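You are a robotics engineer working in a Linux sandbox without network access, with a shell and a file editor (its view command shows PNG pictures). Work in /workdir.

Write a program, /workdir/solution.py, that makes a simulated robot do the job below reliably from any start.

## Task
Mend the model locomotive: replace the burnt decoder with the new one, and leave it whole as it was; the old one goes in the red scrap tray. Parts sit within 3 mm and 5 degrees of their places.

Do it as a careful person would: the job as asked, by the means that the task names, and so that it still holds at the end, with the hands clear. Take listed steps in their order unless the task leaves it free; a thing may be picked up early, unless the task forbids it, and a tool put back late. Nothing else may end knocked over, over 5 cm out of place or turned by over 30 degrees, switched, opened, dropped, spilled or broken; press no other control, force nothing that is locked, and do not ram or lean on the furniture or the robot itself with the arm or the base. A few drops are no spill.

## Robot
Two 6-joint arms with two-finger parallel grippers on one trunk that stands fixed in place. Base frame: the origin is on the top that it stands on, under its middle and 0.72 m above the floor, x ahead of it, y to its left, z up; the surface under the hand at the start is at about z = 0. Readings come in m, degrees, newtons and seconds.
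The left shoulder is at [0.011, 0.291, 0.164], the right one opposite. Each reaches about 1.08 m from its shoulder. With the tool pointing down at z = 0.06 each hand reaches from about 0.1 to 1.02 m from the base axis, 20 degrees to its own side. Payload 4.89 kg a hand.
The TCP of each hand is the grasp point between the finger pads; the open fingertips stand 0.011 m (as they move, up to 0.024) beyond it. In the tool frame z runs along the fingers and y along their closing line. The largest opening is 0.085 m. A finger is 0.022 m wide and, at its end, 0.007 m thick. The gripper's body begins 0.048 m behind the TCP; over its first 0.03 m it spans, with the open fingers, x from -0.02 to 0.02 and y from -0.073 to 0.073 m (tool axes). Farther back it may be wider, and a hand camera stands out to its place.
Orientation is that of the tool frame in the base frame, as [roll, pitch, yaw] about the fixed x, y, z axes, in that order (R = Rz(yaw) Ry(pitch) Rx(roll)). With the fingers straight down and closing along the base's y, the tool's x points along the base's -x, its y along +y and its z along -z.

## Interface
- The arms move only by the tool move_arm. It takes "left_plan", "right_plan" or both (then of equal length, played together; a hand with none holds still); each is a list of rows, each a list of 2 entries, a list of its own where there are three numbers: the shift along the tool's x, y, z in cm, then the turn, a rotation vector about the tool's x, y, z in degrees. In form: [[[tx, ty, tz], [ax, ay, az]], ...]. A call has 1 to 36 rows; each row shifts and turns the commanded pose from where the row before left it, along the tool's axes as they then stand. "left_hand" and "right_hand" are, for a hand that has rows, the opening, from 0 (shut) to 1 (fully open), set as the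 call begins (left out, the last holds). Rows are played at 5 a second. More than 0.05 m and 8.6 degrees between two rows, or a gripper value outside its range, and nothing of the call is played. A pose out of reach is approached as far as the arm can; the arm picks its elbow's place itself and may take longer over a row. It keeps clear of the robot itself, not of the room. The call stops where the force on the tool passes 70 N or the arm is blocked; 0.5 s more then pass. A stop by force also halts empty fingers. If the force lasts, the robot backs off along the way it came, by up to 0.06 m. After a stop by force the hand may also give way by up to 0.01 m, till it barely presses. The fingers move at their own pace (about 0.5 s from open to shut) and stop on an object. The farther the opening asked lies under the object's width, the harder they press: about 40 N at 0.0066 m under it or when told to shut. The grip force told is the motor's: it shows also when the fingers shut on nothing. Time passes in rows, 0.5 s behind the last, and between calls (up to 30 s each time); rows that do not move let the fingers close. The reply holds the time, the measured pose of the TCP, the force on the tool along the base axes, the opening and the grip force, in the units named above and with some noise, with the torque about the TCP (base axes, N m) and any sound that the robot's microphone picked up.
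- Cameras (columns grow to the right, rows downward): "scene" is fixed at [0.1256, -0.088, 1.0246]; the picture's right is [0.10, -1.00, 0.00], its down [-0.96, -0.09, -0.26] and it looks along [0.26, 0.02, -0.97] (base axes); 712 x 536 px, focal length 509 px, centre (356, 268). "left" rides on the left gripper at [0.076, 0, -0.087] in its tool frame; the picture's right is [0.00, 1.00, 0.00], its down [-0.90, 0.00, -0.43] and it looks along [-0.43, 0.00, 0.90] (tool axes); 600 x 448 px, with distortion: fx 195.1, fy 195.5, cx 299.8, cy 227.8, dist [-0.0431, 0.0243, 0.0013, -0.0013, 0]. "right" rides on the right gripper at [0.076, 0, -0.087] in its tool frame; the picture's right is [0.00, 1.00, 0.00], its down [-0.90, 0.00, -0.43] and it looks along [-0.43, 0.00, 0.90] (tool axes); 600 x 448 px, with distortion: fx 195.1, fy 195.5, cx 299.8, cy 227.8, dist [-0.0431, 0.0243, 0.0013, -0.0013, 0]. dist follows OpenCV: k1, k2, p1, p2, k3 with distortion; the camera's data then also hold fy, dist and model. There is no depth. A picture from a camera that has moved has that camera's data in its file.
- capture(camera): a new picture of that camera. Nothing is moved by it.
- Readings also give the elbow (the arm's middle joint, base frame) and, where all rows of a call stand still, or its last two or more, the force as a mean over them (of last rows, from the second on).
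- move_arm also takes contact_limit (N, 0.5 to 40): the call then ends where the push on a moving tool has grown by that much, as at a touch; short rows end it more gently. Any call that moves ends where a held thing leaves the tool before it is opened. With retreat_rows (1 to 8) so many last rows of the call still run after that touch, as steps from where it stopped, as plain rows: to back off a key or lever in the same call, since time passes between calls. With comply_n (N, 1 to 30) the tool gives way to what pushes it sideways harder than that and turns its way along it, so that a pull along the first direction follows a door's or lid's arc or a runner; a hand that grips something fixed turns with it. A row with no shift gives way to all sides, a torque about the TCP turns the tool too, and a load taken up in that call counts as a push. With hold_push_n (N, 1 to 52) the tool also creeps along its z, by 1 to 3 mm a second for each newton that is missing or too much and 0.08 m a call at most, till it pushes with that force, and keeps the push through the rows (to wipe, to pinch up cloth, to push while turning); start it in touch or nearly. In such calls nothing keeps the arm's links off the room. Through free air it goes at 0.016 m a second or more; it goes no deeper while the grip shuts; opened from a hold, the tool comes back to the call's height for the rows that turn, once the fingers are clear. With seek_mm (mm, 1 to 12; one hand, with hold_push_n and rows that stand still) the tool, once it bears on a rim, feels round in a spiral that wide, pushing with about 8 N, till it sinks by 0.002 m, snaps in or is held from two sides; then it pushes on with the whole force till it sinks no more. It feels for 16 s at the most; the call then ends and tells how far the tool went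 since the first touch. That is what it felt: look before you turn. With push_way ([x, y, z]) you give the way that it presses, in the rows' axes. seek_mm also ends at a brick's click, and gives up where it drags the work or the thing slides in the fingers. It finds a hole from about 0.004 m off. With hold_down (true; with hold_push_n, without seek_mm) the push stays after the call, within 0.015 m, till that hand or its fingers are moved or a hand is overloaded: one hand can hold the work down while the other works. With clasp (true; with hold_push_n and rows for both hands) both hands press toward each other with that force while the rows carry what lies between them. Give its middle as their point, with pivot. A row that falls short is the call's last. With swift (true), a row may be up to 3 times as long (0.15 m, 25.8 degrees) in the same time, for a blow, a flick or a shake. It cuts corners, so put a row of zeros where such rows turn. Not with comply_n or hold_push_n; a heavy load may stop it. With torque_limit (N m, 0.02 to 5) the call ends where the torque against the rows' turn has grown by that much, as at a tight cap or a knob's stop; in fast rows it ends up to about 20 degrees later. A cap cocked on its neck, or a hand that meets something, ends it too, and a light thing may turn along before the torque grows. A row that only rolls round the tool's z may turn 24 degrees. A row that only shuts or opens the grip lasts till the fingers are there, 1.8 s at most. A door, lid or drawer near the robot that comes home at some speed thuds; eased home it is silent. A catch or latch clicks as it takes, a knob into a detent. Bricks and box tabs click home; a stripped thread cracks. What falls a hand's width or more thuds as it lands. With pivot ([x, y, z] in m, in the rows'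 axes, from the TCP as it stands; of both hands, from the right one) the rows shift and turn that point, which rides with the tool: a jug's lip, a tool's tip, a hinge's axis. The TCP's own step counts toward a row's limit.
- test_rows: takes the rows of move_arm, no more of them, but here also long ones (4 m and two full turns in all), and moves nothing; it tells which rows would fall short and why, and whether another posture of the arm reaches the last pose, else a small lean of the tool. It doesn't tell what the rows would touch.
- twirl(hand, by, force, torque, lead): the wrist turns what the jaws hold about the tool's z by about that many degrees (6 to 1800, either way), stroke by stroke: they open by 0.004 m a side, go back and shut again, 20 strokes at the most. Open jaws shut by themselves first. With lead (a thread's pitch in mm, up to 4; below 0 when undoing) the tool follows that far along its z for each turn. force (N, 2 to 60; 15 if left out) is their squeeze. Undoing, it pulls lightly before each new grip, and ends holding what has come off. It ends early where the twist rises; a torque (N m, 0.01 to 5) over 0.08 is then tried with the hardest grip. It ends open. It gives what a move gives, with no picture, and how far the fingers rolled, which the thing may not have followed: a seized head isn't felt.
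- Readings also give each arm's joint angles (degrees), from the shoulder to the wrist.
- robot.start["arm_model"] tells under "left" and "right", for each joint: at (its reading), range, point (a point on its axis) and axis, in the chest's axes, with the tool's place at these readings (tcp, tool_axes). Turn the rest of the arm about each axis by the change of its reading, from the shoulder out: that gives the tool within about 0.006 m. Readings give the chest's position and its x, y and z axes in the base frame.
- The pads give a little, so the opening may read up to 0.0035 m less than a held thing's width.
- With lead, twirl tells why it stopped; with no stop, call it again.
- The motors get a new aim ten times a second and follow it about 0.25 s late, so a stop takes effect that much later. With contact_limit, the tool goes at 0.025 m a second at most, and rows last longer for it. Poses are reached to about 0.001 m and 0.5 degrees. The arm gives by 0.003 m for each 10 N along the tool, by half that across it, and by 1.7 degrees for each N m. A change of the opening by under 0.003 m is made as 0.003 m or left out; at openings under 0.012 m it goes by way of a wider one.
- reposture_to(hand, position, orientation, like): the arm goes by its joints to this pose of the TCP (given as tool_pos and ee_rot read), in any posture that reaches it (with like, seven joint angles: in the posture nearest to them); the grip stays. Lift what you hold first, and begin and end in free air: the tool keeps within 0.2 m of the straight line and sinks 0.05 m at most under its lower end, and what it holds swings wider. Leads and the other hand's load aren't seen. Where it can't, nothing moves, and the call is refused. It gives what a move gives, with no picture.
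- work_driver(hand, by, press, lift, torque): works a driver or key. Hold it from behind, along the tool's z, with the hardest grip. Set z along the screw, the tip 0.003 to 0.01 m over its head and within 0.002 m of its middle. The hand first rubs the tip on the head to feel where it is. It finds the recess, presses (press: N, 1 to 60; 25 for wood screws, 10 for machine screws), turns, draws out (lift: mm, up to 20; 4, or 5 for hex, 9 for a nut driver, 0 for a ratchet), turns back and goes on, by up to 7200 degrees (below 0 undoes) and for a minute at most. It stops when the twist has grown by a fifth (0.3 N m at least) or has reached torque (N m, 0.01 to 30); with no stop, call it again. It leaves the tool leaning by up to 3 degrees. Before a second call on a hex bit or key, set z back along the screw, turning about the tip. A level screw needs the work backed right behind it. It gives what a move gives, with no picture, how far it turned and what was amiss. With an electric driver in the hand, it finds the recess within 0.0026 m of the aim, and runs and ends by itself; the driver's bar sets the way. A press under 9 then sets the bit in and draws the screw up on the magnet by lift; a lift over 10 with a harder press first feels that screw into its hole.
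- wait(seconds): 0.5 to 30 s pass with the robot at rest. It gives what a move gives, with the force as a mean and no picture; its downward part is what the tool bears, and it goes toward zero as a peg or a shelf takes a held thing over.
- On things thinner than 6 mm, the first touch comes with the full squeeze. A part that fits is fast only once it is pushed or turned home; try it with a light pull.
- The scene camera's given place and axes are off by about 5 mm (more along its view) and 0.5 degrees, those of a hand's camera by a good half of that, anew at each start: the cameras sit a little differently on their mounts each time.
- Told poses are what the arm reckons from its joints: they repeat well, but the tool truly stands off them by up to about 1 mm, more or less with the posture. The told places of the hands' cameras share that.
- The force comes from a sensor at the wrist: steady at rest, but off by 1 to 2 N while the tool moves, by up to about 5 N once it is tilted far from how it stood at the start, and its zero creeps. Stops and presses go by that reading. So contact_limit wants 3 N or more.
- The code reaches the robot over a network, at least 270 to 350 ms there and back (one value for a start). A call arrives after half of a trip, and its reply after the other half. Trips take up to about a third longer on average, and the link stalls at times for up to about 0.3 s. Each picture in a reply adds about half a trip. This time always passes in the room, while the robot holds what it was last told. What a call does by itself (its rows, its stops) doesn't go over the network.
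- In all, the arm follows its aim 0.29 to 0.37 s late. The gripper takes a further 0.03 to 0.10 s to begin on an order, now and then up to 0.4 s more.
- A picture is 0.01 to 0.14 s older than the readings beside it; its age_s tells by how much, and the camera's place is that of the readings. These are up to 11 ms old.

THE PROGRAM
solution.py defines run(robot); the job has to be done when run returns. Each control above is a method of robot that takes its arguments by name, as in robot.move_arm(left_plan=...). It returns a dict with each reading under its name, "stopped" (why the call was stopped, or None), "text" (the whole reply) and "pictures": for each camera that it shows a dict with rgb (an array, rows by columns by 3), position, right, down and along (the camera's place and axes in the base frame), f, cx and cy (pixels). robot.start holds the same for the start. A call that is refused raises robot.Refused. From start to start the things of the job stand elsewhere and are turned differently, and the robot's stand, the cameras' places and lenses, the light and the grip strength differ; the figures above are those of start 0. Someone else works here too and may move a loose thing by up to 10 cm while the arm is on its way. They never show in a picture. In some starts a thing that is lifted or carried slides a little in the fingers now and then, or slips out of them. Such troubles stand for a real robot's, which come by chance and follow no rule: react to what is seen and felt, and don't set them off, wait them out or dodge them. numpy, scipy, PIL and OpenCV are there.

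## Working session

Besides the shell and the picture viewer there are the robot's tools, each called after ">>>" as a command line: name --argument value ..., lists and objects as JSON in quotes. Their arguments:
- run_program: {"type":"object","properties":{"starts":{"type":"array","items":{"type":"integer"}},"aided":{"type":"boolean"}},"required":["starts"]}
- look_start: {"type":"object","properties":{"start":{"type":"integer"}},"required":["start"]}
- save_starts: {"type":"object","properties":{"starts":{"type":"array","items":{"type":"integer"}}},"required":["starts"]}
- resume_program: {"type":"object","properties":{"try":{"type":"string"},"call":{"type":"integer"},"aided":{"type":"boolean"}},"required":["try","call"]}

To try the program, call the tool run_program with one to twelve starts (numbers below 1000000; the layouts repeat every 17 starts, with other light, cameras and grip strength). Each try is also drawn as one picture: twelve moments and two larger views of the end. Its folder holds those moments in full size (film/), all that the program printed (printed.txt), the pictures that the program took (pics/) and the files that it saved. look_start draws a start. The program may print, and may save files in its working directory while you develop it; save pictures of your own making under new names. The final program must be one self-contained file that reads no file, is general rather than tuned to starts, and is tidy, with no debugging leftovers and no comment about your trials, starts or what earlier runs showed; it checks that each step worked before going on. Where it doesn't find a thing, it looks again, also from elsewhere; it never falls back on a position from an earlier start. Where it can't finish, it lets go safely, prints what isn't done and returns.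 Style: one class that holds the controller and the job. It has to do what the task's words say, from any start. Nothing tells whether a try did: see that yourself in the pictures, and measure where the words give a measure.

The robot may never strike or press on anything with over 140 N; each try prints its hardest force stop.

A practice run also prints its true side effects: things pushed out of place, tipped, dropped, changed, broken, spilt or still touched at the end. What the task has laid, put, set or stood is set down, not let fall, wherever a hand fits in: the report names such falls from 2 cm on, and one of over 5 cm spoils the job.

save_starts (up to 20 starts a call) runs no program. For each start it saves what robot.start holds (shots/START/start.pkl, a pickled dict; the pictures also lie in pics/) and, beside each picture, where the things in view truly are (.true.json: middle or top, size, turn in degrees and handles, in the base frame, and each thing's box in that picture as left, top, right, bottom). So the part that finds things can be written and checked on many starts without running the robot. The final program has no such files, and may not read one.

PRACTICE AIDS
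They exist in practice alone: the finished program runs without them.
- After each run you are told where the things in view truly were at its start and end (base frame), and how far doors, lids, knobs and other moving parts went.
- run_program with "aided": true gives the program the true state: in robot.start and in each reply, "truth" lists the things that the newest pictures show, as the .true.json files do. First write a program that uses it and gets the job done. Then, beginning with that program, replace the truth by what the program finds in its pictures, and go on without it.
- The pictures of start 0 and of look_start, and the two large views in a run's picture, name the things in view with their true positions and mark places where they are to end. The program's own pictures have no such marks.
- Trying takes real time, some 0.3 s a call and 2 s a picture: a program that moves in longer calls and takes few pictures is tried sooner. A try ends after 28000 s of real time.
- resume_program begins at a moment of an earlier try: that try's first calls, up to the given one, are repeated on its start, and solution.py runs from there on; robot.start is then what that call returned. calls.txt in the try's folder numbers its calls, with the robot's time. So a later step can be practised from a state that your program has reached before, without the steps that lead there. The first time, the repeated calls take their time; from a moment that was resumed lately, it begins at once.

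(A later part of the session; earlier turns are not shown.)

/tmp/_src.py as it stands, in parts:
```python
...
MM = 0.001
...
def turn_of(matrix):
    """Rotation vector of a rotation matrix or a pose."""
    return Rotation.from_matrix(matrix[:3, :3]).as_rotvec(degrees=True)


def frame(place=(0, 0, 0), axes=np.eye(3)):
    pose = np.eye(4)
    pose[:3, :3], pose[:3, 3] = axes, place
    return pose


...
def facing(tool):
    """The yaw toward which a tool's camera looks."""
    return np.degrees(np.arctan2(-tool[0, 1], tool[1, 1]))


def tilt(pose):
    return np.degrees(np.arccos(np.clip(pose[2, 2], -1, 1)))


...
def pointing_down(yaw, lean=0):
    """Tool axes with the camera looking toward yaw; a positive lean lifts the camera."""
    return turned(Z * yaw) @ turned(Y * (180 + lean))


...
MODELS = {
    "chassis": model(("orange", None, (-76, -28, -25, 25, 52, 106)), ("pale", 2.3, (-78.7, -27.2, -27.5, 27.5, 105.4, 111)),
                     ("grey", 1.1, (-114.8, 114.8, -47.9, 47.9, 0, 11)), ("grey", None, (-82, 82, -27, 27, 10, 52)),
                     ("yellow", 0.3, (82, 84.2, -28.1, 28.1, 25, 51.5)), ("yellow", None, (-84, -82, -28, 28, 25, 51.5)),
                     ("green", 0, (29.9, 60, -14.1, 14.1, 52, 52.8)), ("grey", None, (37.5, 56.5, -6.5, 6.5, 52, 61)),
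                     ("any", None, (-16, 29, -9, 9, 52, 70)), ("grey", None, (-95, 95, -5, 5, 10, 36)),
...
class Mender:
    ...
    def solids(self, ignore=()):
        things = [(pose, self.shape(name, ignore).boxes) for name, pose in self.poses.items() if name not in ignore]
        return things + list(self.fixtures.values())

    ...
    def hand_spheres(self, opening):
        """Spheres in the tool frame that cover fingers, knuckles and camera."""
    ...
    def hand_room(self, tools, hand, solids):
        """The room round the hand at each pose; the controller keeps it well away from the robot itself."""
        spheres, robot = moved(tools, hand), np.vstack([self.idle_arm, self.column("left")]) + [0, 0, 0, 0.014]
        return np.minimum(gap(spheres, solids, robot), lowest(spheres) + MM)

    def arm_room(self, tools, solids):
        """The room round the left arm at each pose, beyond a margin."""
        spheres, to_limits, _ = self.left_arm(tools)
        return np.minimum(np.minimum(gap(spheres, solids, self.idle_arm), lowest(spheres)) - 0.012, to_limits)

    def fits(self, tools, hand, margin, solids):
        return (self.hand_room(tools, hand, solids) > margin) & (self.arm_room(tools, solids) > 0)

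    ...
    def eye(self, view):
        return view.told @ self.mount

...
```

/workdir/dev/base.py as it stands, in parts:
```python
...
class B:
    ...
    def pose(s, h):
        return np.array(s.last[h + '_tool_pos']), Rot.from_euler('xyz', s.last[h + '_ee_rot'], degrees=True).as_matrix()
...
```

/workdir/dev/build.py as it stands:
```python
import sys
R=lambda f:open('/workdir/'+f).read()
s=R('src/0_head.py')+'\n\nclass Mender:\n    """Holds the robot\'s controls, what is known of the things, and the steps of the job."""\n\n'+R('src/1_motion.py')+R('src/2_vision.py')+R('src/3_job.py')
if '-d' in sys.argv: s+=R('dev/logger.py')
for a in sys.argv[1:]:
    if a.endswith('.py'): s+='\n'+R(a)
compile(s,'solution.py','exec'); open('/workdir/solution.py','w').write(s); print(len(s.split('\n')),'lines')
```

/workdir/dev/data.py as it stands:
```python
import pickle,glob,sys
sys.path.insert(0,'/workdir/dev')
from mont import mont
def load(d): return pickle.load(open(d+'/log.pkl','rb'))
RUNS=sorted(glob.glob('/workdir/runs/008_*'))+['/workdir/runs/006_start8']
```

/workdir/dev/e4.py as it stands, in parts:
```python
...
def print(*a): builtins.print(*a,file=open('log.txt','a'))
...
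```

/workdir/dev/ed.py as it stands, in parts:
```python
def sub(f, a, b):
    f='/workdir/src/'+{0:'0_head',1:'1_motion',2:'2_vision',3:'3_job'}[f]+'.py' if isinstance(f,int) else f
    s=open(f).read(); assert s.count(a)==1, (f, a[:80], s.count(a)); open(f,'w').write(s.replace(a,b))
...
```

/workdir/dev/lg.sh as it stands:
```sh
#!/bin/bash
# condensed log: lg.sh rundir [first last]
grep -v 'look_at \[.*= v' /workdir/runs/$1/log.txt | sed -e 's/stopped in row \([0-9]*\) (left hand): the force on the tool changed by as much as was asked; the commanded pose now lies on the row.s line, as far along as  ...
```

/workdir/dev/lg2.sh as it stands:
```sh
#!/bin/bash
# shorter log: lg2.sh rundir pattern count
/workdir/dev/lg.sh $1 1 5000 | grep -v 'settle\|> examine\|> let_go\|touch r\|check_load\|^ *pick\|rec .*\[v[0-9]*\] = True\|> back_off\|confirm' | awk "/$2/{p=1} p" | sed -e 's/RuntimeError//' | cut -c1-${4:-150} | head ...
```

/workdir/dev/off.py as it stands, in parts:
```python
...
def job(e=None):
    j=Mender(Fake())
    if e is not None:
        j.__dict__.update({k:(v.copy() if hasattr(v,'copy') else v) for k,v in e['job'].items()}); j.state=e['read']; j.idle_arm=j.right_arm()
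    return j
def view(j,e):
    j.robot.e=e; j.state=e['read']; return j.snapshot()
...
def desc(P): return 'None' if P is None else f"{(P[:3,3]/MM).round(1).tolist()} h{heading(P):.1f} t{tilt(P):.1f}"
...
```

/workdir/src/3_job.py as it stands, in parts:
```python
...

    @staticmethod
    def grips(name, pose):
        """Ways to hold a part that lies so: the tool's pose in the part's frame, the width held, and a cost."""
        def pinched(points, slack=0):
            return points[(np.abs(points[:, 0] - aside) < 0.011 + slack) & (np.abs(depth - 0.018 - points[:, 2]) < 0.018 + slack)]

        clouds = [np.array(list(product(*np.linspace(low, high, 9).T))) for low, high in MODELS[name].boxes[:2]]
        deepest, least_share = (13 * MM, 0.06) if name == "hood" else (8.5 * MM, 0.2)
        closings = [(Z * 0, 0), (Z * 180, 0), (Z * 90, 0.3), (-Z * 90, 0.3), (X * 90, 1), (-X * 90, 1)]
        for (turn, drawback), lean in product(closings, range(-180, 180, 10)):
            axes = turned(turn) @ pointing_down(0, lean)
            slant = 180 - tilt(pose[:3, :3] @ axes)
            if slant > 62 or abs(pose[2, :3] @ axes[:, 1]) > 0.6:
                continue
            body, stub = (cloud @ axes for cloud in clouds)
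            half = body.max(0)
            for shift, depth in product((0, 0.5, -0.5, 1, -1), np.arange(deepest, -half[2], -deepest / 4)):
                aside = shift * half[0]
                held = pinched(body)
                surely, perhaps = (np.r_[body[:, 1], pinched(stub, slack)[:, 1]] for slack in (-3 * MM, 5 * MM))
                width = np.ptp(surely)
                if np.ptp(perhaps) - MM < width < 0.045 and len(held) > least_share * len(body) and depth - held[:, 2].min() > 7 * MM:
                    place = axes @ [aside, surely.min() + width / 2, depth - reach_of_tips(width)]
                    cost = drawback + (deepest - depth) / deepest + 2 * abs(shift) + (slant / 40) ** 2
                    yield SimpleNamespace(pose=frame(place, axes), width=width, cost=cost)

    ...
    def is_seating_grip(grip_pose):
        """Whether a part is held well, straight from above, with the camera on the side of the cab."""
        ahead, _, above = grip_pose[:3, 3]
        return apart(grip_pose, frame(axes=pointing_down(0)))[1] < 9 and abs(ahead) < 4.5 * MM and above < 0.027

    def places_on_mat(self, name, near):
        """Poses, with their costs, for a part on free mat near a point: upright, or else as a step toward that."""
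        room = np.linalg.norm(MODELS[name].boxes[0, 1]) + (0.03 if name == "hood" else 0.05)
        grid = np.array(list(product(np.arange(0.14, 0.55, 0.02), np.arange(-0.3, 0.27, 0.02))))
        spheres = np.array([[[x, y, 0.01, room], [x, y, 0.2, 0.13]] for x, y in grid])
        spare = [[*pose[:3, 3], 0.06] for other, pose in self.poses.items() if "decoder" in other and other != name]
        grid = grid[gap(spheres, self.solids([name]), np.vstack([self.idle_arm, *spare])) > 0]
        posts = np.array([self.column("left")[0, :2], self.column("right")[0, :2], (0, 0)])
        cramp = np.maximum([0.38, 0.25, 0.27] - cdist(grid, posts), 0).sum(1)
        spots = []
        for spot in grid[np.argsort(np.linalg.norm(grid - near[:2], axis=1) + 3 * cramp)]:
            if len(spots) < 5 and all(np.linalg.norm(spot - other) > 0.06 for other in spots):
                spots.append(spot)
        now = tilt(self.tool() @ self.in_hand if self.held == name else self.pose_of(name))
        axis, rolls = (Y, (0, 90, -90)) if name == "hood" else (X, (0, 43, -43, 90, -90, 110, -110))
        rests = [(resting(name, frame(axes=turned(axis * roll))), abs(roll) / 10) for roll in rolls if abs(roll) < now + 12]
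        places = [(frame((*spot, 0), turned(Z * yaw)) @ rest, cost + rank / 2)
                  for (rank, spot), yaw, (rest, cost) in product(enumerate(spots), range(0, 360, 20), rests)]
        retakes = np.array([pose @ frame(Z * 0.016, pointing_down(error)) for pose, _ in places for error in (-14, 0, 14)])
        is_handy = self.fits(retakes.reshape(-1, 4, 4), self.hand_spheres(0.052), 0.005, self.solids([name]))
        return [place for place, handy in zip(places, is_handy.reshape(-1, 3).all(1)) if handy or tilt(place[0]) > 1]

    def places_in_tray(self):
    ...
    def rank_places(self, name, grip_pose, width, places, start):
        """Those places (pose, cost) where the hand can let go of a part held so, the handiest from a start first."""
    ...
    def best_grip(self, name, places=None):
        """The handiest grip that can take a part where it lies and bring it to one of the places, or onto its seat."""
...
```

```bash
cd /workdir && cat dev/pv.py dev/off.py dev/replay.py dev/mkresume.py; ls runs/015_start5 runs/015_start5/* | head -80
```

```text
# pv.py rundir v1,v2,.. [name] [-c] : montage of logged pictures with the believed pose of a thing drawn
exec(open('/workdir/dev/off.py').read())
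L=load('/workdir/runs/'+sys.argv[1]); name=sys.argv[3] if len(sys.argv)>3 and sys.argv[3][0]!='-' else None
ims=[]
for k in map(int,sys.argv[2].split(',')):
    e=L[k]; j=job(e); v=view(j,e); im=v.rgb.astype('u1')
    if name:
        P=j.tool()@j.in_hand if j.held==name else j.pose_of(name); c=j.pixels(v,P[:3,3]).astype(int); r=int(0.045/np.linalg.norm(P[:3,3]-v.told[:3,3])*195*(2 if name in('hood','chassis','tray') else 1))
        cut=lambda a,s=1: cv2.resize(cv2.getRectSubPix(a,(2*r*s,2*r*s),(float(c[0]*s),float(c[1]*s))),(400,400),interpolation=cv2.INTER_CUBIC)
        ims.append(cut(im))
        if '-o' in sys.argv: ims.append(cut(overlay(j,name,P,v),3))
        if '-c' in sys.argv: ims.append(cut(cmap(v)))
    else:
        ims.append(im)
        if '-c' in sys.argv: ims.append(cmap(v))
mont(ims,'/tmp/a.png',4 if name else 3 if '-c' not in sys.argv else 2)
# offline harness: builds the class from src/ and feeds it logged pictures
import sys,glob,time,pickle; sys.path.insert(0,'/workdir/dev')
from data import *
_R=lambda f:open('/workdir/'+f).read()
_src=_R('src/0_head.py')+'\n\nclass Mender:\n'+_R('src/1_motion.py')+_R('src/2_vision.py')+_R('src/3_job.py')
open('/tmp/_src.py','w').write(_src); exec(compile(_src,'/tmp/_src.py','exec'))
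Job=Mender
class Fake:
    start=pickle.load(open('/workdir/shots/0/start.pkl','rb'))
    def test_rows(s,**k): return {'text':'every row is in reach'}
    def capture(s,camera):
        p=dict(s.e['pic'])
        if p['rgb'].ndim<3: p['rgb']=cv2.imdecode(p['rgb'],1)
        return {'pictures':{'left':p}}
def job(e=None):
    j=Mender(Fake())
    if e is not None:
        j.__dict__.update({k:(v.copy() if hasattr(v,'copy') else v) for k,v in e['job'].items()}); j.state=e['read']; j.idle_arm=j.right_arm()
    return j
def view(j,e):
    j.robot.e=e; j.state=e['read']; return j.snapshot()
def tp(t,z=None): return frame([t['centre'][0],t['centre'][1],t['centre'][2] if z is None else z],turned(Z*t['yaw']))
def desc(P): return 'None' if P is None else f"{(P[:3,3]/MM).round(1).tolist()} h{heading(P):.1f} t{tilt(P):.1f}"
def overlay(j,name,P,v,im=None,s=3,col=(255,255,0)):
    if im is None: im=cv2.resize(v.rgb.astype('u1'),None,fx=s,fy=s,interpolation=cv2.INTER_CUBIC)
    for b in j.shape(name).boxes:
        for a in range(3):
            for c in product((0,1),repeat=3):
                if c[a]: continue
                p=np.array([b[c[k],k] for k in range(3)]); q=p.copy(); q[a]=b[1,a]
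                u=(j.pixels(v,carried(P,np.linspace(p,q,6)))+0.5)*s-0.5
                cv2.polylines(im,[(u*16).clip(-1e6,1e6).astype(np.int32)],False,col,1,cv2.LINE_AA,4)
    return im
COL=dict(grey=(90,90,90),pale=(170,170,170),white=(255,255,255),dark=(0,0,0),green=(0,140,0),orange=(255,140,0),red=(255,0,0),yellow=(255,255,0),blue=(0,0,255),pink=(255,120,220))
def cmap(v):
    im=np.full(v.rgb.shape,(0,255,255),'u1')
    for k,c in COL.items(): im[v.colours[k]>0]=c
    return im
# replay recognise on logged pictures where the thing is the subject
exec(open('/workdir/dev/off.py').read())
import re as _re
import os; ONLY=os.environ.get("ONLY")
TR={'hood': 'engine hood', 'old decoder': 'burnt decoder', 'new decoder': 'new decoder'}
for r in sys.argv[1:]:
    L=load('/workdir/runs/'+r); seen=set()
    for l in open('/workdir/runs/'+r+'/log.txt'):
        m=_re.match(r'( *)recognise (hood|old decoder|new decoder) \[(.*?)\] = (\w+)',l)
        if not m or (m[2],m[3]) in seen or (ONLY and not m[2].startswith(ONLY)): continue
        seen.add((m[2],m[3])); ks=[int(x[1:]) for x in m[3].split(',')]
        if len(seen)>200: break
        j=job(L[ks[-1]]); vs=[]
        for k in ks:
            j.held=L[k]['job']['held']; vs.append(view(j,L[k]))
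        n=m[2]; t=L[ks[-1]]['truth'].get(TR[n]); t0=time.time(); ok=j.recognise(n,vs); P=j.poses.get(n)
        print(r[4:],n[:3],ks,m[4][0],ok,desc(P),t['centre'],t['yaw'],t['tilt'],[round(float(j.likeness(n,P,v)),2) for v in vs] if P is not None else '',f'{time.time()-t0:.1f}s')
# mkresume.py RUN picture_index first_step -> /workdir/dev/_resume.py ; prints the call to resume from
import sys,pickle,base64
L=pickle.load(open('/workdir/runs/'+sys.argv[1]+'/log.pkl','rb')); e=L[int(sys.argv[2])]
open('/workdir/dev/_resume.py','w').write(f'''
import base64
_J = pickle.loads(base64.b64decode({base64.b64encode(pickle.dumps(e['job']))!r}))
def _init(self, robot):
    self.robot, self.state = robot, robot.start
    self.__dict__.update(_J); self.latched = False; self.failed_grips = []
    self.state = robot.wait(seconds=0.5)
Mender.__init__ = _init
for _k in 'park_idle_arm prepare take_hood_off scrap_old_decoder fit_new_decoder put_hood_on'.split():
    if _k == {sys.argv[3]!r}: break
    setattr(Mender, _k, lambda self: None)
''')
print('call',e['call'])
runs/015_start5/calls.txt
runs/015_start5/film.png
runs/015_start5/log.pkl
runs/015_start5/log.txt
runs/015_start5/printed.txt
runs/015_start5/solution.py

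runs/015_start5:
calls.txt
film
film.png
log.pkl
log.txt
pics
printed.txt
solution.py

runs/015_start5/film:
00_0s.png
01_43s.png
02_78s.png
03_125s.png
04_177s.png
05_250s.png
06_316s.png
07_435s.png
08_601s.png
09_761s.png
10_906s.png
11_1009s.png

runs/015_start5/pics:
245_left.json
245_left.png
248_left.json
248_left.png
251_left.json
251_left.png
253_left.json
253_left.png
263_left.json
263_left.png
265_left.json
265_left.png
267_left.json
267_left.png
269_left.json
269_left.png
279_left.json
279_left.png
281_left.json
281_left.png
283_left.json
283_left.png
286_left.json
286_left.png
291_left.json
291_left.png
296_left.json
296_left.png
300_left.json
300_left.png
304_left.json
304_left.png
310_left.json
310_left.png
312_left.json
312_left.png
314_left.json
314_left.png
319_left.json
319_left.png
323_left.json
323_left.png
327_left.json
327_left.png
329_left.json
329_left.png
331_left.json
331_left.png
```

```bash
cd /workdir && dev/lg2.sh 015_start5 . 130 170
```

```text
426.7 #1 > put_hood_on 
  rec hood [v0,v1] = True [233.9,51.8,26.5]h-98.3t148.3 TRUE [0.237,0.052,0.023] -98.0 148
  rec hood [v0,v1,v2] = True [233.7,52.0,27.0]h-98.3t148.1 TRUE [0.237,0.052,0.023] -98.0 148
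 best_grip hood = None 
 best_grip hood list192 = None  (2.5s)
 438.5 #7 > pick hood None
      TRUTH moved engine hood [0.237,0.052,0.023] -98.0 -> [0.228,0.0,0.023] -98.0 148
 !! pick hood None:  the fingers find no room round the hood
462.6 #16 > put_hood_on 
  rec hood [v4,v5] = True [225.3,0.8,27.2]h-98.5t147.2 TRUE [0.228,0.0,0.023] -98.0 148
  rec hood [v4,v5,v6] = True [225.1,0.8,27.2]h-98.5t147.6 TRUE [0.228,0.0,0.023] -98.0 148
 best_grip hood = None 
 best_grip hood list192 = None  (2.4s)
 477.5 #22 > pick hood None
      TRUTH moved engine hood [0.228,0.0,0.023] -98.0 -> [0.221,-0.051,0.023] -98.0 148
 !! pick hood None:  the fingers find no room round the hood
500.6 #31 > put_hood_on 
  rec hood [v8,v9] = True [217.7,-50.7,27.5]h-98.5t147.8 TRUE [0.221,-0.051,0.023] -98.0 148
  rec hood [v8,v9,v10] = True [217.7,-50.8,27.4]h-98.5t147.8 TRUE [0.221,-0.051,0.023] -98.0 148
 best_grip hood = None 
 best_grip hood list192 = grip([29.8,-0.0,-25.0]h180.0t50.0 [-163.   -0.  -76.] o0.052 c14.44)  (2.4s)
 513.8 #38 > pick hood grip([29.8,-0.0,-25.0]h180.0t50.0 [-163.   -0.  -76.] o0.052 c14.44)
 543.9 #49 > set_down list192
  feel_down [365.7,267.9,80.6]h80.5t137.6 0.04 = -0.0001038 
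  rec hood [v15,v16] = True [360.7,240.8,48.7]h-100.7t90.4 TRUE [0.36,0.236,0.049] 80.0 90
  rec hood [v15,v16,v17] = True [360.7,240.9,48.6]h141.8t89.9 TRUE [0.36,0.236,0.049] 80.0 90
 best_grip hood = None 
 best_grip hood list192 = grip([9.7,0.0,0.0]h180.0t90.0 [ 0. 90.  0.] o0.052 c9.00)  (18.2s)
 581.3 #64 > pick hood grip([9.7,0.0,0.0]h180.0t90.0 [ 0. 90.  0.] o0.052 c9.00)
 !! pick hood grip([9.7,0.0,0.0]h180.0t90.0 [ 0. 90.  0.] o0.052 c9.00):  the fingers did not shut on the hood
619.8 #75 > put_hood_on 
  rec hood [v21,v22] = True [359.8,241.2,48.9]h-156.7t90.3 TRUE [0.359,0.236,0.049] 80.0 90
  rec hood [v21,v22,v23] = True [359.7,241.3,49.1]h-125.1t90.3 TRUE [0.359,0.236,0.049] 80.0 90
 best_grip hood = None 
 best_grip hood list192 = grip([9.7,-0.0,-0.0]h180.0t90.0 [-127.   -0. -127.] o0.052 c9.00)  (17.7s)
 635.6 #82 > pick hood grip([9.7,-0.0,-0.0]h180.0t90.0 [-127.   -0. -127.] o0.052 c9.00)
 !! pick hood grip([9.7,-0.0,-0.0]h180.0t90.0 [-127.   -0. -127.] o0.052 c9.00):  the fingers did not shut on the hood
674.4 #93 > put_hood_on 
  rec hood [v27,v28] = True [359.3,241.0,48.6]h-106.5t90.3 TRUE [0.359,0.236,0.049] 80.0 90
  rec hood [v27,v28,v29] = True [359.3,241.1,48.7]h-138.3t90.3 TRUE [0.359,0.236,0.049] 80.0 90
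 best_grip hood = None 
 best_grip hood list192 = grip([8.4,0.0,-4.8]h0.0t60.0 [  0. 120.   0.] o0.052 c10.12)  (18.8s)
 687.5 #100 > pick hood grip([8.4,0.0,-4.8]h0.0t60.0 [  0. 120.   0.] o0.052 c10.12)
 !! pick hood grip([8.4,0.0,-4.8]h0.0t60.0 [  0. 120.   0.] o0.052 c10.12):  the fingers did not shut on the hood
726.0 #111 > put_hood_on 
  rec hood [v33,v34] = True [358.4,240.1,48.7]h-174.4t90.1 TRUE [0.358,0.235,0.049] 79.0 90
  rec hood [v33,v34,v35] = True [358.4,240.0,48.5]h-149.6t90.3 TRUE [0.358,0.235,0.049] 79.0 90
 best_grip hood = None 
 best_grip hood list192 = grip([8.4,-0.0,-4.8]h180.0t60.0 [-156.   -0.  -90.] o0.052 c10.13)  (17.3s)
 741.3 #118 > pick hood grip([8.4,-0.0,-4.8]h180.0t60.0 [-156.   -0.  -90.] o0.052 c10.13)
 !! pick hood grip([8.4,-0.0,-4.8]h180.0t60.0 [-156.   -0.  -90.] o0.052 c10.13):  the fingers did not shut on the hood
      TRUTH moved engine hood [0.358,0.234,0.049] -115.0 -> [0.362,0.256,0.049] 79.0 90
779.5 #129 > put_hood_on 
  rec hood [v39,v40] = True [362.4,260.7,48.6]h-105.0t90.4 TRUE [0.362,0.256,0.049] 79.0 90
  rec hood [v39,v40,v41] = True [362.5,260.7,48.8]h-141.5t90.1 TRUE [0.362,0.256,0.049] 79.0 90
 best_grip hood = None 
 best_grip hood list192 = grip([8.4,0.0,4.8]h180.0t120.0 [ 0. 60.  0.] o0.052 c2.82)  (15.8s)
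 792.3 #136 > pick hood grip([8.4,0.0,4.8]h180.0t120.0 [ 0. 60.  0.] o0.052 c2.82)
 !! pick hood grip([8.4,0.0,4.8]h180.0t120.0 [ 0. 60.  0.] o0.052 c2.82):  the fingers did not shut on the hood
      TRUTH moved engine hood [0.361,0.256,0.049] 131.0 -> [0.31,0.133,0.024] -106.0 90
      TRUTH moved engine hood [0.31,0.133,0.024] -106.0 -> [0.305,0.134,0.02] -106.0 90
 rec hood [v44] = False [362.5,261.2,48.8]h-141.9t90.1 TRUE [0.305,0.134,0.02] -106.0 90
827.5 #147 > put_hood_on 
  rec hood [v45,v46] = True [299.2,135.7,21.2]h-105.9t90.5 TRUE [0.305,0.134,0.02] -106.0 90
  rec hood [v45,v46,v47] = True [299.6,134.9,19.4]h-105.2t92.2 TRUE [0.305,0.134,0.02] -106.0 90
 best_grip hood = None 
 best_grip hood list192 = grip([1.9,-23.2,0.2]h-60.0t90.0 [ 52. -91. -91.] o0.050 c13.78)  (2.4s)
 844.8 #154 > pick hood grip([1.9,-23.2,0.2]h-60.0t90.0 [ 52. -91. -91.] o0.050 c13.78)
 875.6 #165 > set_down list192
  feel_down [337.5,226.2,46.3]h-149.9t140.6 0.04 = 0.001084 
      TRUTH moved engine hood [0.359,0.233,0.051] 28.0 -> [0.365,0.236,0.049] -75.0 90
  rec hood [v52,v53] = True [361.9,240.3,48.5]h92.6t90.2 TRUE [0.365,0.236,0.049] -75.0 90
  rec hood [v52,v53,v54] = True [361.8,240.3,48.6]h75.7t90.2 TRUE [0.365,0.236,0.049] -75.0 90
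 best_grip hood = None 
 best_grip hood list192 = grip([-9.7,0.0,-0.0]h0.0t90.0 [ -0. -90.  -0.] o0.052 c9.02)  (17.7s)
 905.9 #179 > pick hood grip([-9.7,0.0,-0.0]h0.0t90.0 [ -0. -90.  -0.] o0.052 c9.02)
 !! pick hood grip([-9.7,0.0,-0.0]h0.0t90.0 [ -0. -90.  -0.] o0.052 c9.02):  the fingers did not shut on the hood
945.8 #190 > put_hood_on 
  rec hood [v58,v59] = True [361.5,239.2,47.6]h19.0t90.0 TRUE [0.364,0.235,0.049] -61.0 90
  rec hood [v58,v59,v60] = True [362.0,238.9,48.2]h-40.6t88.0 TRUE [0.364,0.235,0.049] -61.0 90
 best_grip hood = None 
 best_grip hood list192 = grip([-9.7,0.0,0.0]h-0.0t90.0 [ 127.    0. -127.] o0.052 c9.02)  (18.5s)
 965.3 #198 > pick hood grip([-9.7,0.0,0.0]h-0.0t90.0 [ 127.    0. -127.] o0.052 c9.02)
 !! pick hood grip([-9.7,0.0,0.0]h-0.0t90.0 [ 127.    0. -127.] o0.052 c9.02):  the fingers did not shut on the hood
1002.7 #207 > withdraw 
END 1008.5 calls 208 pics 63 cpu 166
```

```bash
cd /workdir && python3 dev/pv.py 015_start5 15,16,17,19,20,21 hood -o; grep -n '#7[0-5] \|#6[4-9] ' runs/015_start5/log.txt | cut -c1-250 | head; sed -n 60,78p runs/015_start5/calls.txt | cut -c1-200
```

```text
58: 581.3 #64 > pick hood grip([9.7, 0.0, 0.0]h180.0t90.0 [ 0. 90.  0.] o0.052 c9.00)
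60:  settle  = None [-1.29  0.2   0.06] [-0.3  -0.19 -0.21] #70 (0.0s)
62:617.8 #73 > back_off 
63:619.8 #75 > put_hood_on 
64: 619.8 #75 > examine hood 3
60 131.2 s move_arm
61 131.5 s capture
62 135.5 s move_arm
63 135.9 s capture
64 136.9 s test_rows
65 138.9 s move_arm
66 140.5 s move_arm
67 140.8 s capture
68 144.1 s move_arm
69 145.8 s move_arm
70 147.3 s move_arm
71 147.7 s capture
72 149.9 s move_arm
73 152.4 s move_arm
74 154.5 s move_arm
75 158.2 s move_arm
76 158.6 s capture
77 159.2 s capture
78 159.8 s test_rows
```

View /tmp/a.png

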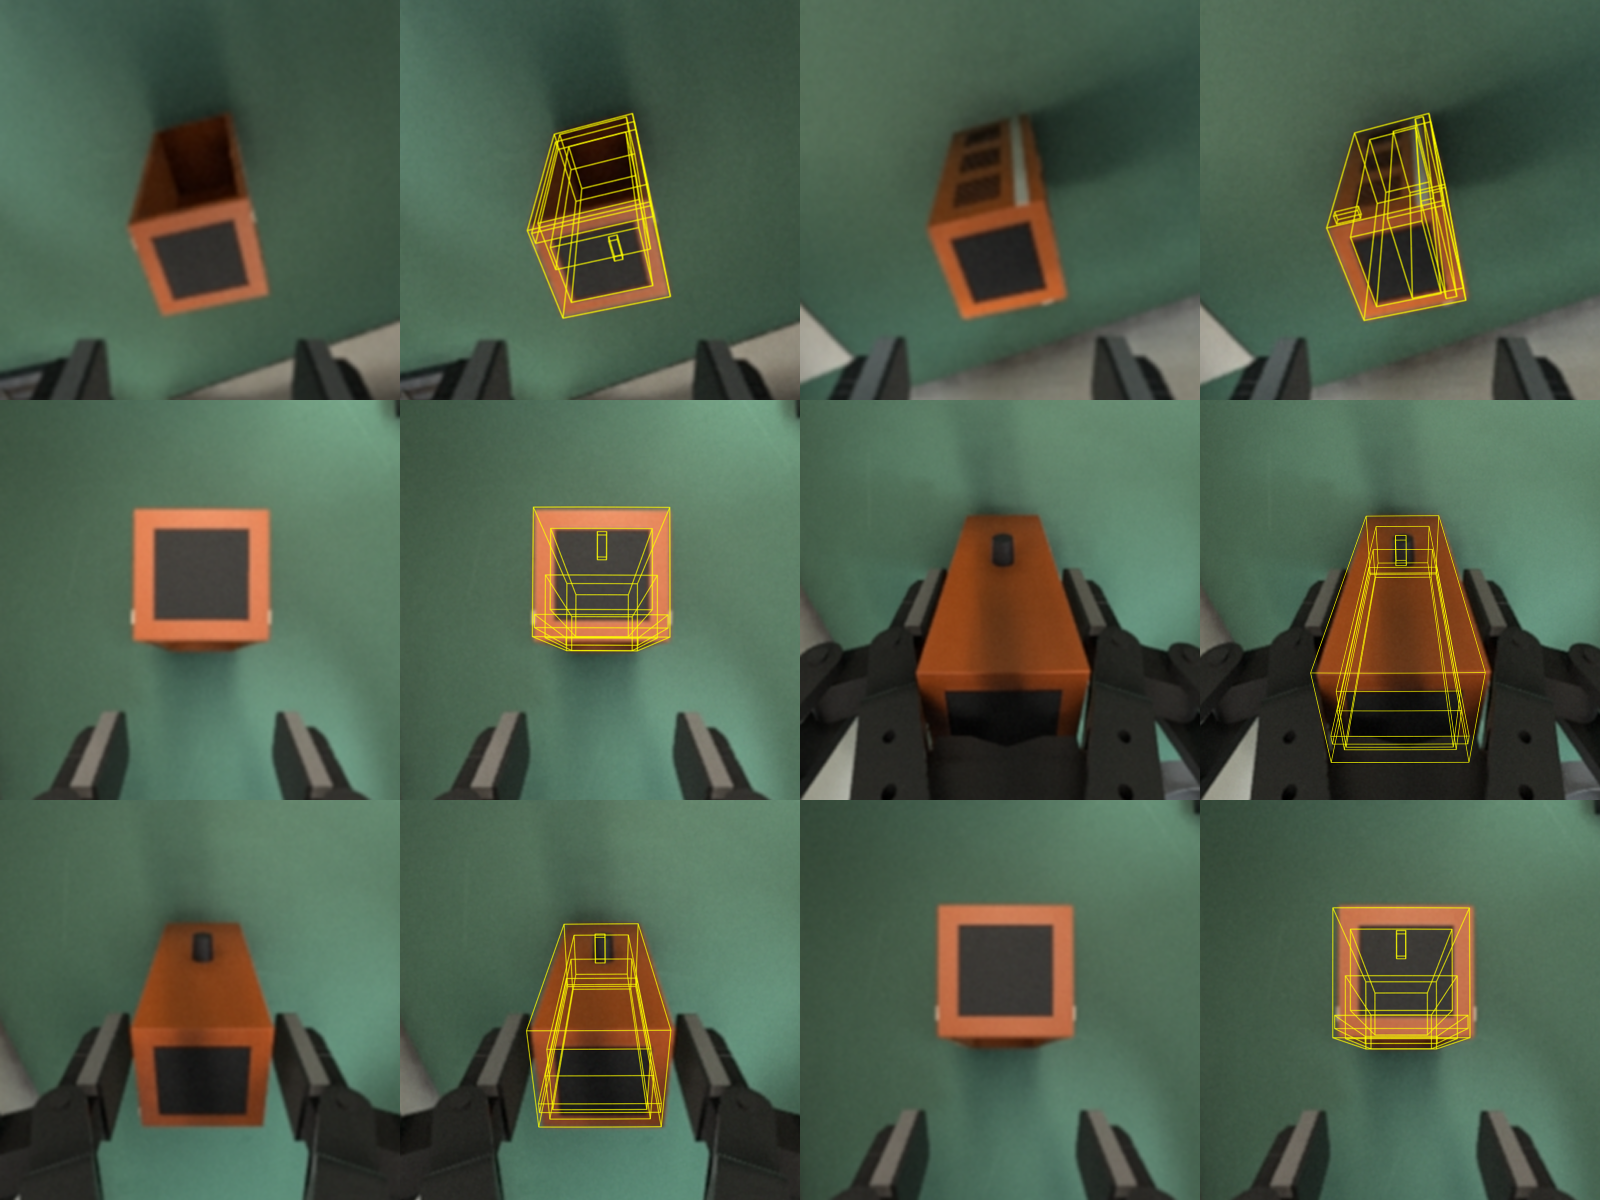

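```bash
cd /workdir && cat dev/ed.py && python3 - <<'E'
exec(open('/workdir/dev/ed.py').read())
sub(3,'''                width = np.ptp(surely)
                if np.ptp(perhaps) - MM < width < 0.045 and len(held) > least_share * len(body) and depth - held[:, 2].min() > 7 * MM:
''','''                width, overlap = np.ptp(surely), depth - body[np.abs(body[:, 0] - aside) < 0.011, 2].min()
                if np.ptp(perhaps) - MM < width < 0.045 and len(held) > least_share * len(body) and 7 * MM < overlap < 0.042:
''')
sub(3,'''        retakes = np.array([pose @ frame(Z * 0.016, pointing_down(error)) for pose, _ in places for error in (-14, 0, 14)])
        is_handy = self.fits(retakes.reshape(-1, 4, 4), self.hand_spheres(0.052), 0.005, self.solids([name]))
        return [place for place, handy in zip(places, is_handy.reshape(-1, 3).all(1)) if handy or tilt(place[0]) > 1]
''','''        retakes = np.array([self.next_grip(pose, error) for pose, _ in places for error in (-14, 0, 14)]).reshape(-1, 4, 4)
        is_handy = self.fits(retakes, self.hand_spheres(0.052), 0.005, self.solids([name])).reshape(-1, 3).all(1)
        return [(pose, cost + 4 * (not handy)) for (pose, cost), handy in zip(places, is_handy) if handy or tilt(pose) > 1]
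''')
sub(3,'''    def places_on_mat(self''','''    @staticmethod
    def next_grip(pose, error):
        """Roughly the tool's pose to take a part up again: for seating if it is upright, else leaning to right it."""
        x, y = pose[:2, 2 if tilt(pose) > 1 else 0]
        return frame(pose[:3, 3] + Z * 0.02, pointing_down(np.degrees(np.arctan2(y, x)) + error, tilt(pose) / 2))

    def places_on_mat(self''')
E
cat > /tmp/t10.py <<'E'
exec(open('/workdir/dev/off.py').read())
L=load('/workdir/runs/015_start5')
for k in (11,18,24,48,55):
    e=L[k]; j=job(e); view(j,e); j.failed_grips=[]
    if 'hood' not in j.poses: continue
    t=time.time(); pl=j.places_on_mat('hood',j.poses['hood'][:3,3]); g=j.best_grip('hood',pl)
    print(k,desc(j.poses['hood']),len(pl),g and (desc(g.pose),g.width,g.cost),time.time()-t)
    if g:
        r=j.rank_places('hood',g.pose,g.width,pl,j.poses['hood']@g.pose); print('   ->',desc(r[0][0]),r[0][1])
for n in ('hood','new decoder'):
    g=min((g for g in j.grips(n,np.eye(4)) if j.is_seating_grip(g.pose)),key=lambda g:g.cost); print(n,desc(g.pose),g.cost)
E
python3 /tmp/t10.py
```

```text
def sub(f, a, b):
    f='/workdir/src/'+{0:'0_head',1:'1_motion',2:'2_vision',3:'3_job'}[f]+'.py' if isinstance(f,int) else f
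    s=open(f).read(); assert s.count(a)==1, (f, a[:80], s.count(a)); open(f,'w').write(s.replace(a,b))
def cut(f, a, b, new):
    f='/workdir/src/'+{0:'0_head',1:'1_motion',2:'2_vision',3:'3_job'}[f]+'.py'
    s=open(f).read(); assert s.count(a)==1,(a,s.count(a)); i=s.index(a); k=s.index(b,i+1) if b else len(s); open(f,'w').write(s[:i]+new+s[k:])
11 [217.7, -50.8, 27.4] h-98.5 t147.8 192 ('[29.8, -0.0, -25.0] h180.0 t50.0', np.float64(0.04040000000000001), np.float64(15.288909118207759)) 2.8771491050720215
   -> [280.0, 220.0, 49.3] h60.0 t90.0 11.007863220622449
18 [360.7, 240.9, 48.6] h141.8 t89.9 192 ('[32.4, 0.0, 0.0] h180.0 t90.0', np.float64(0.0404), np.float64(11.083603649594975)) 12.337400436401367
   -> [360.0, 240.0, 49.3] h40.0 t90.0 9.333547394500968
24 [359.7, 241.3, 49.1] h-125.1 t90.3 192 ('[32.4, 0.0, 0.0] h180.0 t90.0', np.float64(0.0404), np.float64(11.081621059483705)) 12.336008310317993
   -> [360.0, 240.0, 49.3] h40.0 t90.0 9.331542013616495
48 [299.6, 134.9, 19.4] h-105.2 t92.2 192 ('[1.9, -23.2, 0.2] h-60.0 t90.0', np.float64(0.038400000000000004), np.float64(15.251111446133836)) 2.6357932090759277
   -> [160.0, 260.0, 49.3] h-40.0 t90.0 11.118365334340098
55 [361.8, 240.3, 48.6] h75.7 t90.2 192 ('[-32.4, 0.0, -0.0] h0.0 t90.0', np.float64(0.0404), np.float64(11.401455729924658)) 13.613824129104614
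   -> [360.0, 240.0, 49.3] h-140.0 t90.0 9.651406263988594
hood [-0.0, 0.0, 9.7] h180.0 t180.0 0.0
new decoder [-0.0, 0.0, 16.0] h180.0 t180.0 0.0
```

```bash
cd /workdir && cat > /tmp/t10.py <<'E'
exec(open('/workdir/dev/off.py').read())
L=load('/workdir/runs/015_start5')
for k in (18,):
    e=L[k]; j=job(e); view(j,e); j.failed_grips=[]
    for n,p in j.poses.items(): print(n,desc(p))
    pl=j.places_on_mat('hood',j.poses['hood'][:3,3]); P=j.poses['hood']
    print(sorted({(round(p[0,3],2),round(p[1,3],2)) for p,c in pl}), sum(tilt(p)<1 for p,c in pl))
    t=time.time(); G=sorted(j.grips('hood',P),key=lambda g:g.cost); print(len(G),time.time()-t)
    seen=set()
    for g in G:
        key=tuple(turn_of(g.pose).round())
        if key in seen: continue
        seen.add(key); T=P@g.pose
        hand=j.hand_spheres(g.width+0.012); o=j.solids(['hood'])
        r=j.rank_places('hood',g.pose,g.width,pl,T)
        print(desc(g.pose),f'slant {180-tilt(T):.0f} face {facing(T):.0f} c{g.cost:.2f}',j.hand_room(T,hand,[(P,MODELS["hood"].boxes)]).round(4),j.hand_room(T[None],hand,o).round(3),j.arm_room(T[None],o).round(3),r and (desc(r[0][0]),round(r[0][1],2)))
E
python3 /tmp/t10.py
```

```text
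leaflet [261.3, -112.7, 0.0] h0.3 t0.0
chassis [168.0, 39.1, 0.0] h-98.3 t0.0
tray [184.5, -290.8, 0.0] h89.7 t0.0
holder [39.4, -274.1, 0.0] h165.6 t0.0
old decoder [185.2, -288.6, 16.0] h-90.2 t0.7
hood [360.7, 240.9, 48.6] h141.8 t89.9
[(np.float64(0.16), np.float64(0.26)), (np.float64(0.22), np.float64(0.24)), (np.float64(0.28), np.float64(0.22)), (np.float64(0.36), np.float64(0.24))] 48
1469 0.2593967914581299
[6.1, 0.0, 20.9] h180.0 t110.0 slant 20 face 80 c1.50 0.006 [-0.016] [0.006] ('[360.0, 240.0, 49.3] h40.0 t90.0', np.float64(9.6))
[6.2, -0.0, 20.7] h-0.0 t110.0 slant 20 face -100 c1.50 0.006 [0.033] [0.006] ('[360.0, 240.0, 49.3] h40.0 t90.0', np.float64(9.6))
[6.2, -0.0, -20.7] h180.0 t70.0 slant 20 face -100 c1.50 0.006 [0.033] [0.028] ('[280.0, 220.0, 49.3] h60.0 t90.0', np.float64(9.92))
[6.1, 0.0, -20.9] h0.0 t70.0 slant 20 face 80 c1.50 0.0059 [0.033] [0.028] ('[280.0, 220.0, 49.3] h60.0 t90.0', np.float64(9.92))
[-1.9, 0.0, 22.6] h-0.0 t120.0 slant 30 face -100 c1.56 0.006 [0.025] [-0.022] ('[360.0, 240.0, 49.3] h40.0 t90.0', np.float64(9.94))
[-2.0, 0.0, 22.8] h180.0 t120.0 slant 30 face 80 c1.56 0.006 [-0.027] [-0.022] ('[360.0, 240.0, 19.0] h100.0 t0.0', np.float64(2.26))
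[-2.0, 0.0, -22.8] h0.0 t60.0 slant 30 face 80 c1.57 0.0059 [0.025] [0.028] ('[280.0, 220.0, 49.3] h60.0 t90.0', np.float64(10.23))
[-1.9, 0.0, -22.6] h180.0 t60.0 slant 30 face -100 c1.57 0.0059 [0.025] [0.028] ('[280.0, 220.0, 49.3] h60.0 t90.0', np.float64(10.23))
[32.4, 0.0, 0.0] h180.0 t90.0 slant 0 face 80 c1.75 0.006 [0.034] [0.028] ('[360.0, 240.0, 49.3] h40.0 t90.0', np.float64(9.33))
[32.4, -0.0, -0.0] h180.0 t90.0 slant 0 face -100 c1.75 0.006 [0.04] [0.028] ('[360.0, 240.0, 49.3] h40.0 t90.0', np.float64(9.33))
[8.3, -0.0, 9.9] h-0.0 t140.0 slant 50 face -100 c1.80 0.006 [0.037] [-0.05] ('[360.0, 240.0, 19.0] h100.0 t0.0', np.float64(1.03))
[8.3, 0.0, 9.9] h180.0 t140.0 slant 50 face 80 c1.80 0.006 [-0.023] [-0.05] ('[360.0, 240.0, 19.0] h100.0 t0.0', np.float64(1.03))
[8.3, 0.0, -9.9] h0.0 t40.0 slant 50 face 80 c1.82 0.0059 [0.037] [0.028] ('[280.0, 220.0, 49.3] h60.0 t90.0', np.float64(11.22))
[8.3, -0.0, -9.9] h180.0 t40.0 slant 50 face -100 c1.82 0.0059 [0.029] [0.028] ('[280.0, 220.0, 49.3] h60.0 t90.0', np.float64(11.22))
[17.4, 0.0, 14.6] h180.0 t130.0 slant 40 face 80 c1.99 0.006 [-0.025] [-0.034] ('[360.0, 240.0, 19.0] h100.0 t0.0', np.float64(1.59))
[17.4, -0.0, 14.6] h-0.0 t130.0 slant 40 face -100 c1.99 0.006 [0.04] [-0.034] ('[360.0, 240.0, 19.0] h100.0 t0.0', np.float64(1.59))
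[17.4, 0.0, -14.6] h0.0 t50.0 slant 40 face 80 c2.01 0.0059 [0.04] [0.028] ('[280.0, 220.0, 49.3] h60.0 t90.0', np.float64(10.67))
[17.4, -0.0, -14.6] h180.0 t50.0 slant 40 face -100 c2.01 0.0059 [0.04] [0.028] ('[280.0, 220.0, 49.3] h60.0 t90.0', np.float64(10.67))
[35.1, 0.0, 6.2] h180.0 t100.0 slant 10 face 80 c2.06 0.006 [0.012] [0.028] ('[360.0, 240.0, 49.3] h40.0 t90.0', np.float64(9.4))
[35.1, -0.0, 6.2] h-0.0 t100.0 slant 10 face -100 c2.06 0.006 [0.04] [0.028] ('[360.0, 240.0, 49.3] h40.0 t90.0', np.float64(9.4))
[35.1, 0.0, -6.2] h0.0 t80.0 slant 10 face 80 c2.06 0.0059 [0.04] [0.028] ('[360.0, 240.0, 49.3] h40.0 t90.0', np.float64(9.4))
[35.1, -0.0, -6.2] h180.0 t80.0 slant 10 face -100 c2.06 0.006 [0.04] [0.028] ('[360.0, 240.0, 49.3] h40.0 t90.0', np.float64(9.4))
[4.8, 0.0, 8.4] h180.0 t150.0 slant 60 face 80 c2.24 0.0047 [-0.021] [-0.052] ('[360.0, 240.0, 19.0] h100.0 t0.0', np.float64(0.56))
[4.8, -0.0, 8.4] h-0.0 t150.0 slant 60 face -100 c2.24 0.006 [0.028] [-0.052] ('[360.0, 240.0, 19.0] h100.0 t0.0', np.float64(0.56))
[4.8, 0.0, -8.4] h0.0 t30.0 slant 60 face 80 c2.26 0.006 [0.036] [0.028] ('[280.0, 220.0, 49.3] h60.0 t90.0', np.float64(11.89))
[4.8, -0.0, -8.4] h180.0 t30.0 slant 60 face -100 c2.26 0.004 [0.004] [0.028] ('[280.0, 220.0, 49.3] h60.0 t90.0', np.float64(11.89))
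[-1.9, -23.2, 0.2] h60.0 t90.0 slant 30 face -10 c2.55 0.0059 [0.025] [-0.072] ('[220.0, 240.0, 49.3] h80.0 t90.0', np.float64(10.57))
[-1.9, -23.2, 0.2] h-120.0 t90.0 slant 30 face 170 c2.55 0.0059 [-0.037] [-0.079] ('[220.0, 240.0, 49.3] h100.0 t90.0', np.float64(13.41))
[-1.9, 23.2, 0.2] h-60.0 t90.0 slant 30 face 170 c2.57 0.0059 [0.025] [-0.063] ('[220.0, 240.0, 49.3] h-140.0 t90.0', np.float64(12.38))
[-1.9, 23.2, 0.2] h120.0 t90.0 slant 30 face -10 c2.57 0.0059 [0.025] [-0.042] ('[160.0, 260.0, 49.3] h140.0 t90.0', np.float64(11.58))
[32.7, -0.0, 0.2] h-90.0 t90.0 slant 0 face 170 c2.75 0.0059 [0.024] [-0.072] ('[360.0, 240.0, 49.3] h40.0 t90.0', np.float64(9.33))
[32.7, 0.0, 0.2] h90.0 t90.0 slant 0 face -10 c2.75 0.0059 [0.04] [0.028] ('[360.0, 240.0, 49.3] h40.0 t90.0', np.float64(9.33))
[32.2, -5.7, 0.2] h80.0 t90.0 slant 10 face -10 c2.81 0.0059 [0.04] [0.028] ('[360.0, 240.0, 49.3] h40.0 t90.0', np.float64(9.39))
[32.2, -5.7, 0.2] h-100.0 t90.0 slant 10 face 170 c2.81 0.0059 [0.003] [-0.074] ('[360.0, 240.0, 49.3] h40.0 t90.0', np.float64(9.39))
[32.2, 5.7, 0.2] h-80.0 t90.0 slant 10 face 170 c2.82 0.0059 [0.04] [-0.069] ('[360.0, 240.0, 49.3] h40.0 t90.0', np.float64(9.39))
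[32.2, 5.7, 0.2] h100.0 t90.0 slant 10 face -10 c2.82 0.0059 [0.04] [0.028] ('[360.0, 240.0, 49.3] h40.0 t90.0', np.float64(9.39))
[-7.5, -24.4, 0.2] h50.0 t90.0 slant 40 face -10 c2.99 0.0059 [0.02] [-0.109] ('[220.0, 240.0, 49.3] h80.0 t90.0', np.float64(11.01))
[-7.5, -24.4, 0.2] h-130.0 t90.0 slant 40 face 170 c2.99 0.0059 [-0.045] [-0.109] ('[220.0, 240.0, 49.3] h100.0 t90.0', np.float64(13.86))
[-7.5, 24.4, 0.2] h-50.0 t90.0 slant 40 face 170 c3.01 0.0059 [0.02] [-0.079] ('[220.0, 240.0, 49.3] h-160.0 t90.0', np.float64(12.96))
[-7.5, 24.4, 0.2] h130.0 t90.0 slant 40 face -10 c3.01 0.0059 [0.02] [-0.079] ('[160.0, 260.0, 49.3] h120.0 t90.0', np.float64(11.85))
[33.8, -12.3, 0.2] h-110.0 t90.0 slant 20 face 170 c3.24 0.0059 [-0.017] [-0.076] ('[360.0, 240.0, 49.3] h40.0 t90.0', np.float64(9.57))
[33.8, -12.3, 0.2] h70.0 t90.0 slant 20 face -10 c3.24 0.0059 [0.04] [-0.021] ('[360.0, 240.0, 49.3] h40.0 t90.0', np.float64(9.57))
[33.8, 12.3, 0.2] h110.0 t90.0 slant 20 face -10 c3.26 0.0059 [0.04] [0.028] ('[360.0, 240.0, 49.3] h40.0 t90.0', np.float64(9.57))
[33.8, 12.3, 0.2] h-70.0 t90.0 slant 20 face 170 c3.26 0.0059 [0.04] [-0.067] ('[360.0, 240.0, 49.3] h40.0 t90.0', np.float64(9.57))
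[-13.0, -23.9, 0.2] h40.0 t90.0 slant 50 face -10 c3.55 0.0059 [0.016] [-0.14] ('[160.0, 260.0, 49.3] h80.0 t90.0', np.float64(12.07))
[-13.0, -23.9, 0.2] h-140.0 t90.0 slant 50 face 170 c3.55 0.0059 [-0.047] [-0.14] ('[160.0, 260.0, 49.3] h140.0 t90.0', np.float64(14.61))
[-13.0, 23.9, 0.2] h-40.0 t90.0 slant 50 face 170 c3.58 0.0059 [0.016] [-0.074] ('[160.0, 260.0, 49.3] h140.0 t90.0', np.float64(14.48))
[-13.0, 23.9, 0.2] h140.0 t90.0 slant 50 face -10 c3.58 0.0059 [0.007] [-0.074] ('[160.0, 260.0, 49.3] h120.0 t90.0', np.float64(12.45))
[-17.9, -21.8, 0.2] h30.0 t90.0 slant 60 face -10 c4.23 0.0059 [0.005] [-0.163] ('[160.0, 260.0, 49.3] h80.0 t90.0', np.float64(12.76))
[-17.9, -21.8, 0.2] h-150.0 t90.0 slant 60 face 170 c4.23 -0.0177 [-0.043] [-0.163] []
[-17.9, 21.8, 0.2] h-30.0 t90.0 slant 60 face 170 c4.27 0.0059 [0.013] [-0.06] ('[160.0, 260.0, 49.3] h120.0 t90.0', np.float64(15.3))
[-17.9, 21.8, 0.2] h150.0 t90.0 slant 60 face -10 c4.27 -0.019 [-0.019] [-0.059] []
```

```bash
cd /workdir && python3 - <<'E'
exec(open('/workdir/dev/ed.py').read())
sub(3,'''                width, overlap = np.ptp(surely), depth - body[np.abs(body[:, 0] - aside) < 0.011, 2].min()
                if np.ptp(perhaps) - MM < width < 0.045 and len(held) > least_share * len(body) and 7 * MM < overlap < 0.042:
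''','''                width = np.ptp(surely)
                at_pads, at_knuckles = (depth - body[np.abs(body[:, 0] - aside) < side, 2].min() for side in (0.011, 0.02))
                is_firm = len(held) > least_share * len(body) and at_pads > 7 * MM
                if is_firm and at_knuckles < 0.042 and np.ptp(perhaps) - MM < width < 0.045:
''')
E
python3 dev/mkresume.py 015_start5 15 put_hood_on && python3 dev/build.py -d dev/_resume.py; grep -n "" runs/015_start5/calls.txt | sed -n '1,3p;50,58p'
```

```text
call 59
1346 lines
1:1 8.1 s move_arm
2:2 10.2 s move_arm
3:3 12.2 s move_arm
50:50 109.0 s move_arm
51:51 111.6 s move_arm
52:52 113.6 s move_arm
53:53 114.0 s capture
54:54 114.7 s test_rows
55:55 119.0 s move_arm
56:56 119.3 s capture
57:57 124.8 s move_arm
58:58 126.8 s move_arm
```

```bash
cd /workdir && wc -l runs/015_start5/calls.txt; awk '$2>565 && $2<585' runs/015_start5/calls.txt; grep -n 'v15' runs/015_start5/log.txt | head -3
```

```text
413 runs/015_start5/calls.txt
261 565.8 s move_arm
262 568.2 s move_arm
263 570.8 s move_arm
264 571.1 s capture
265 575.5 s move_arm
266 575.8 s capture
267 581.3 s move_arm
268 581.6 s capture
50:  look_at [0.361, 0.24, 0.049] 0.16 hood [] = v15 [359.0, 236.5, 158.4]h65.7t169.8 (0.1s)
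51:  recognise hood [v15] = True [360.7, 240.8, 48.9]h-97.9t90.4 TRUE [0.36, 0.236, 0.049] 80.0 90 (0.3s)
52:  look_at [0.361, 0.241, 0.049] 0.16 hood [v15] = v16 [364.6, 239.6, 157.5]h155.2t170.0 (0.1s)
```

>>> resume_program --try "015_start5" --call 264 --aided true

```text
start 5: the program ran to its end; ended at 772 s after 84 calls; force stops 0; side effects: none; picture: runs/016_start5/film.png
truly, at the start (base frame, m): locomotive chassis middle [0.169, 0.039, 0.056], turned -98.0 degrees; new decoder middle [0.114, -0.274, 0.009], turned 64.0 degrees; engine hood middle [0.165, 0.015, 0.077], turned -98.0 degrees; loco scrap top [0.186, -0.288, 0.004], turned -91.0 degrees; locomotive leaflet middle [0.364, -0.127, 0.133], turned -87.0 degrees; red scrap tray middle [0.186, -0.288, 0.013], turned -91.0 degrees
truly, at the end (base frame, m): locomotive chassis middle [0.168, 0.039, 0.056], turned -98.0 degrees; engine hood middle [0.165, 0.015, 0.077], turned -98.0 degrees; burnt decoder middle [0.186, -0.289, 0.013], turned -90.0 degrees; loco scrap top [0.186, -0.288, 0.004], turned -91.0 degrees; locomotive leaflet middle [0.364, -0.127, 0.133], turned -87.0 degrees; red scrap tray middle [0.186, -0.288, 0.013], turned -91.0 degrees
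The new decoder is in, the hood is back on and the old decoder lies in the scrap tray.
```

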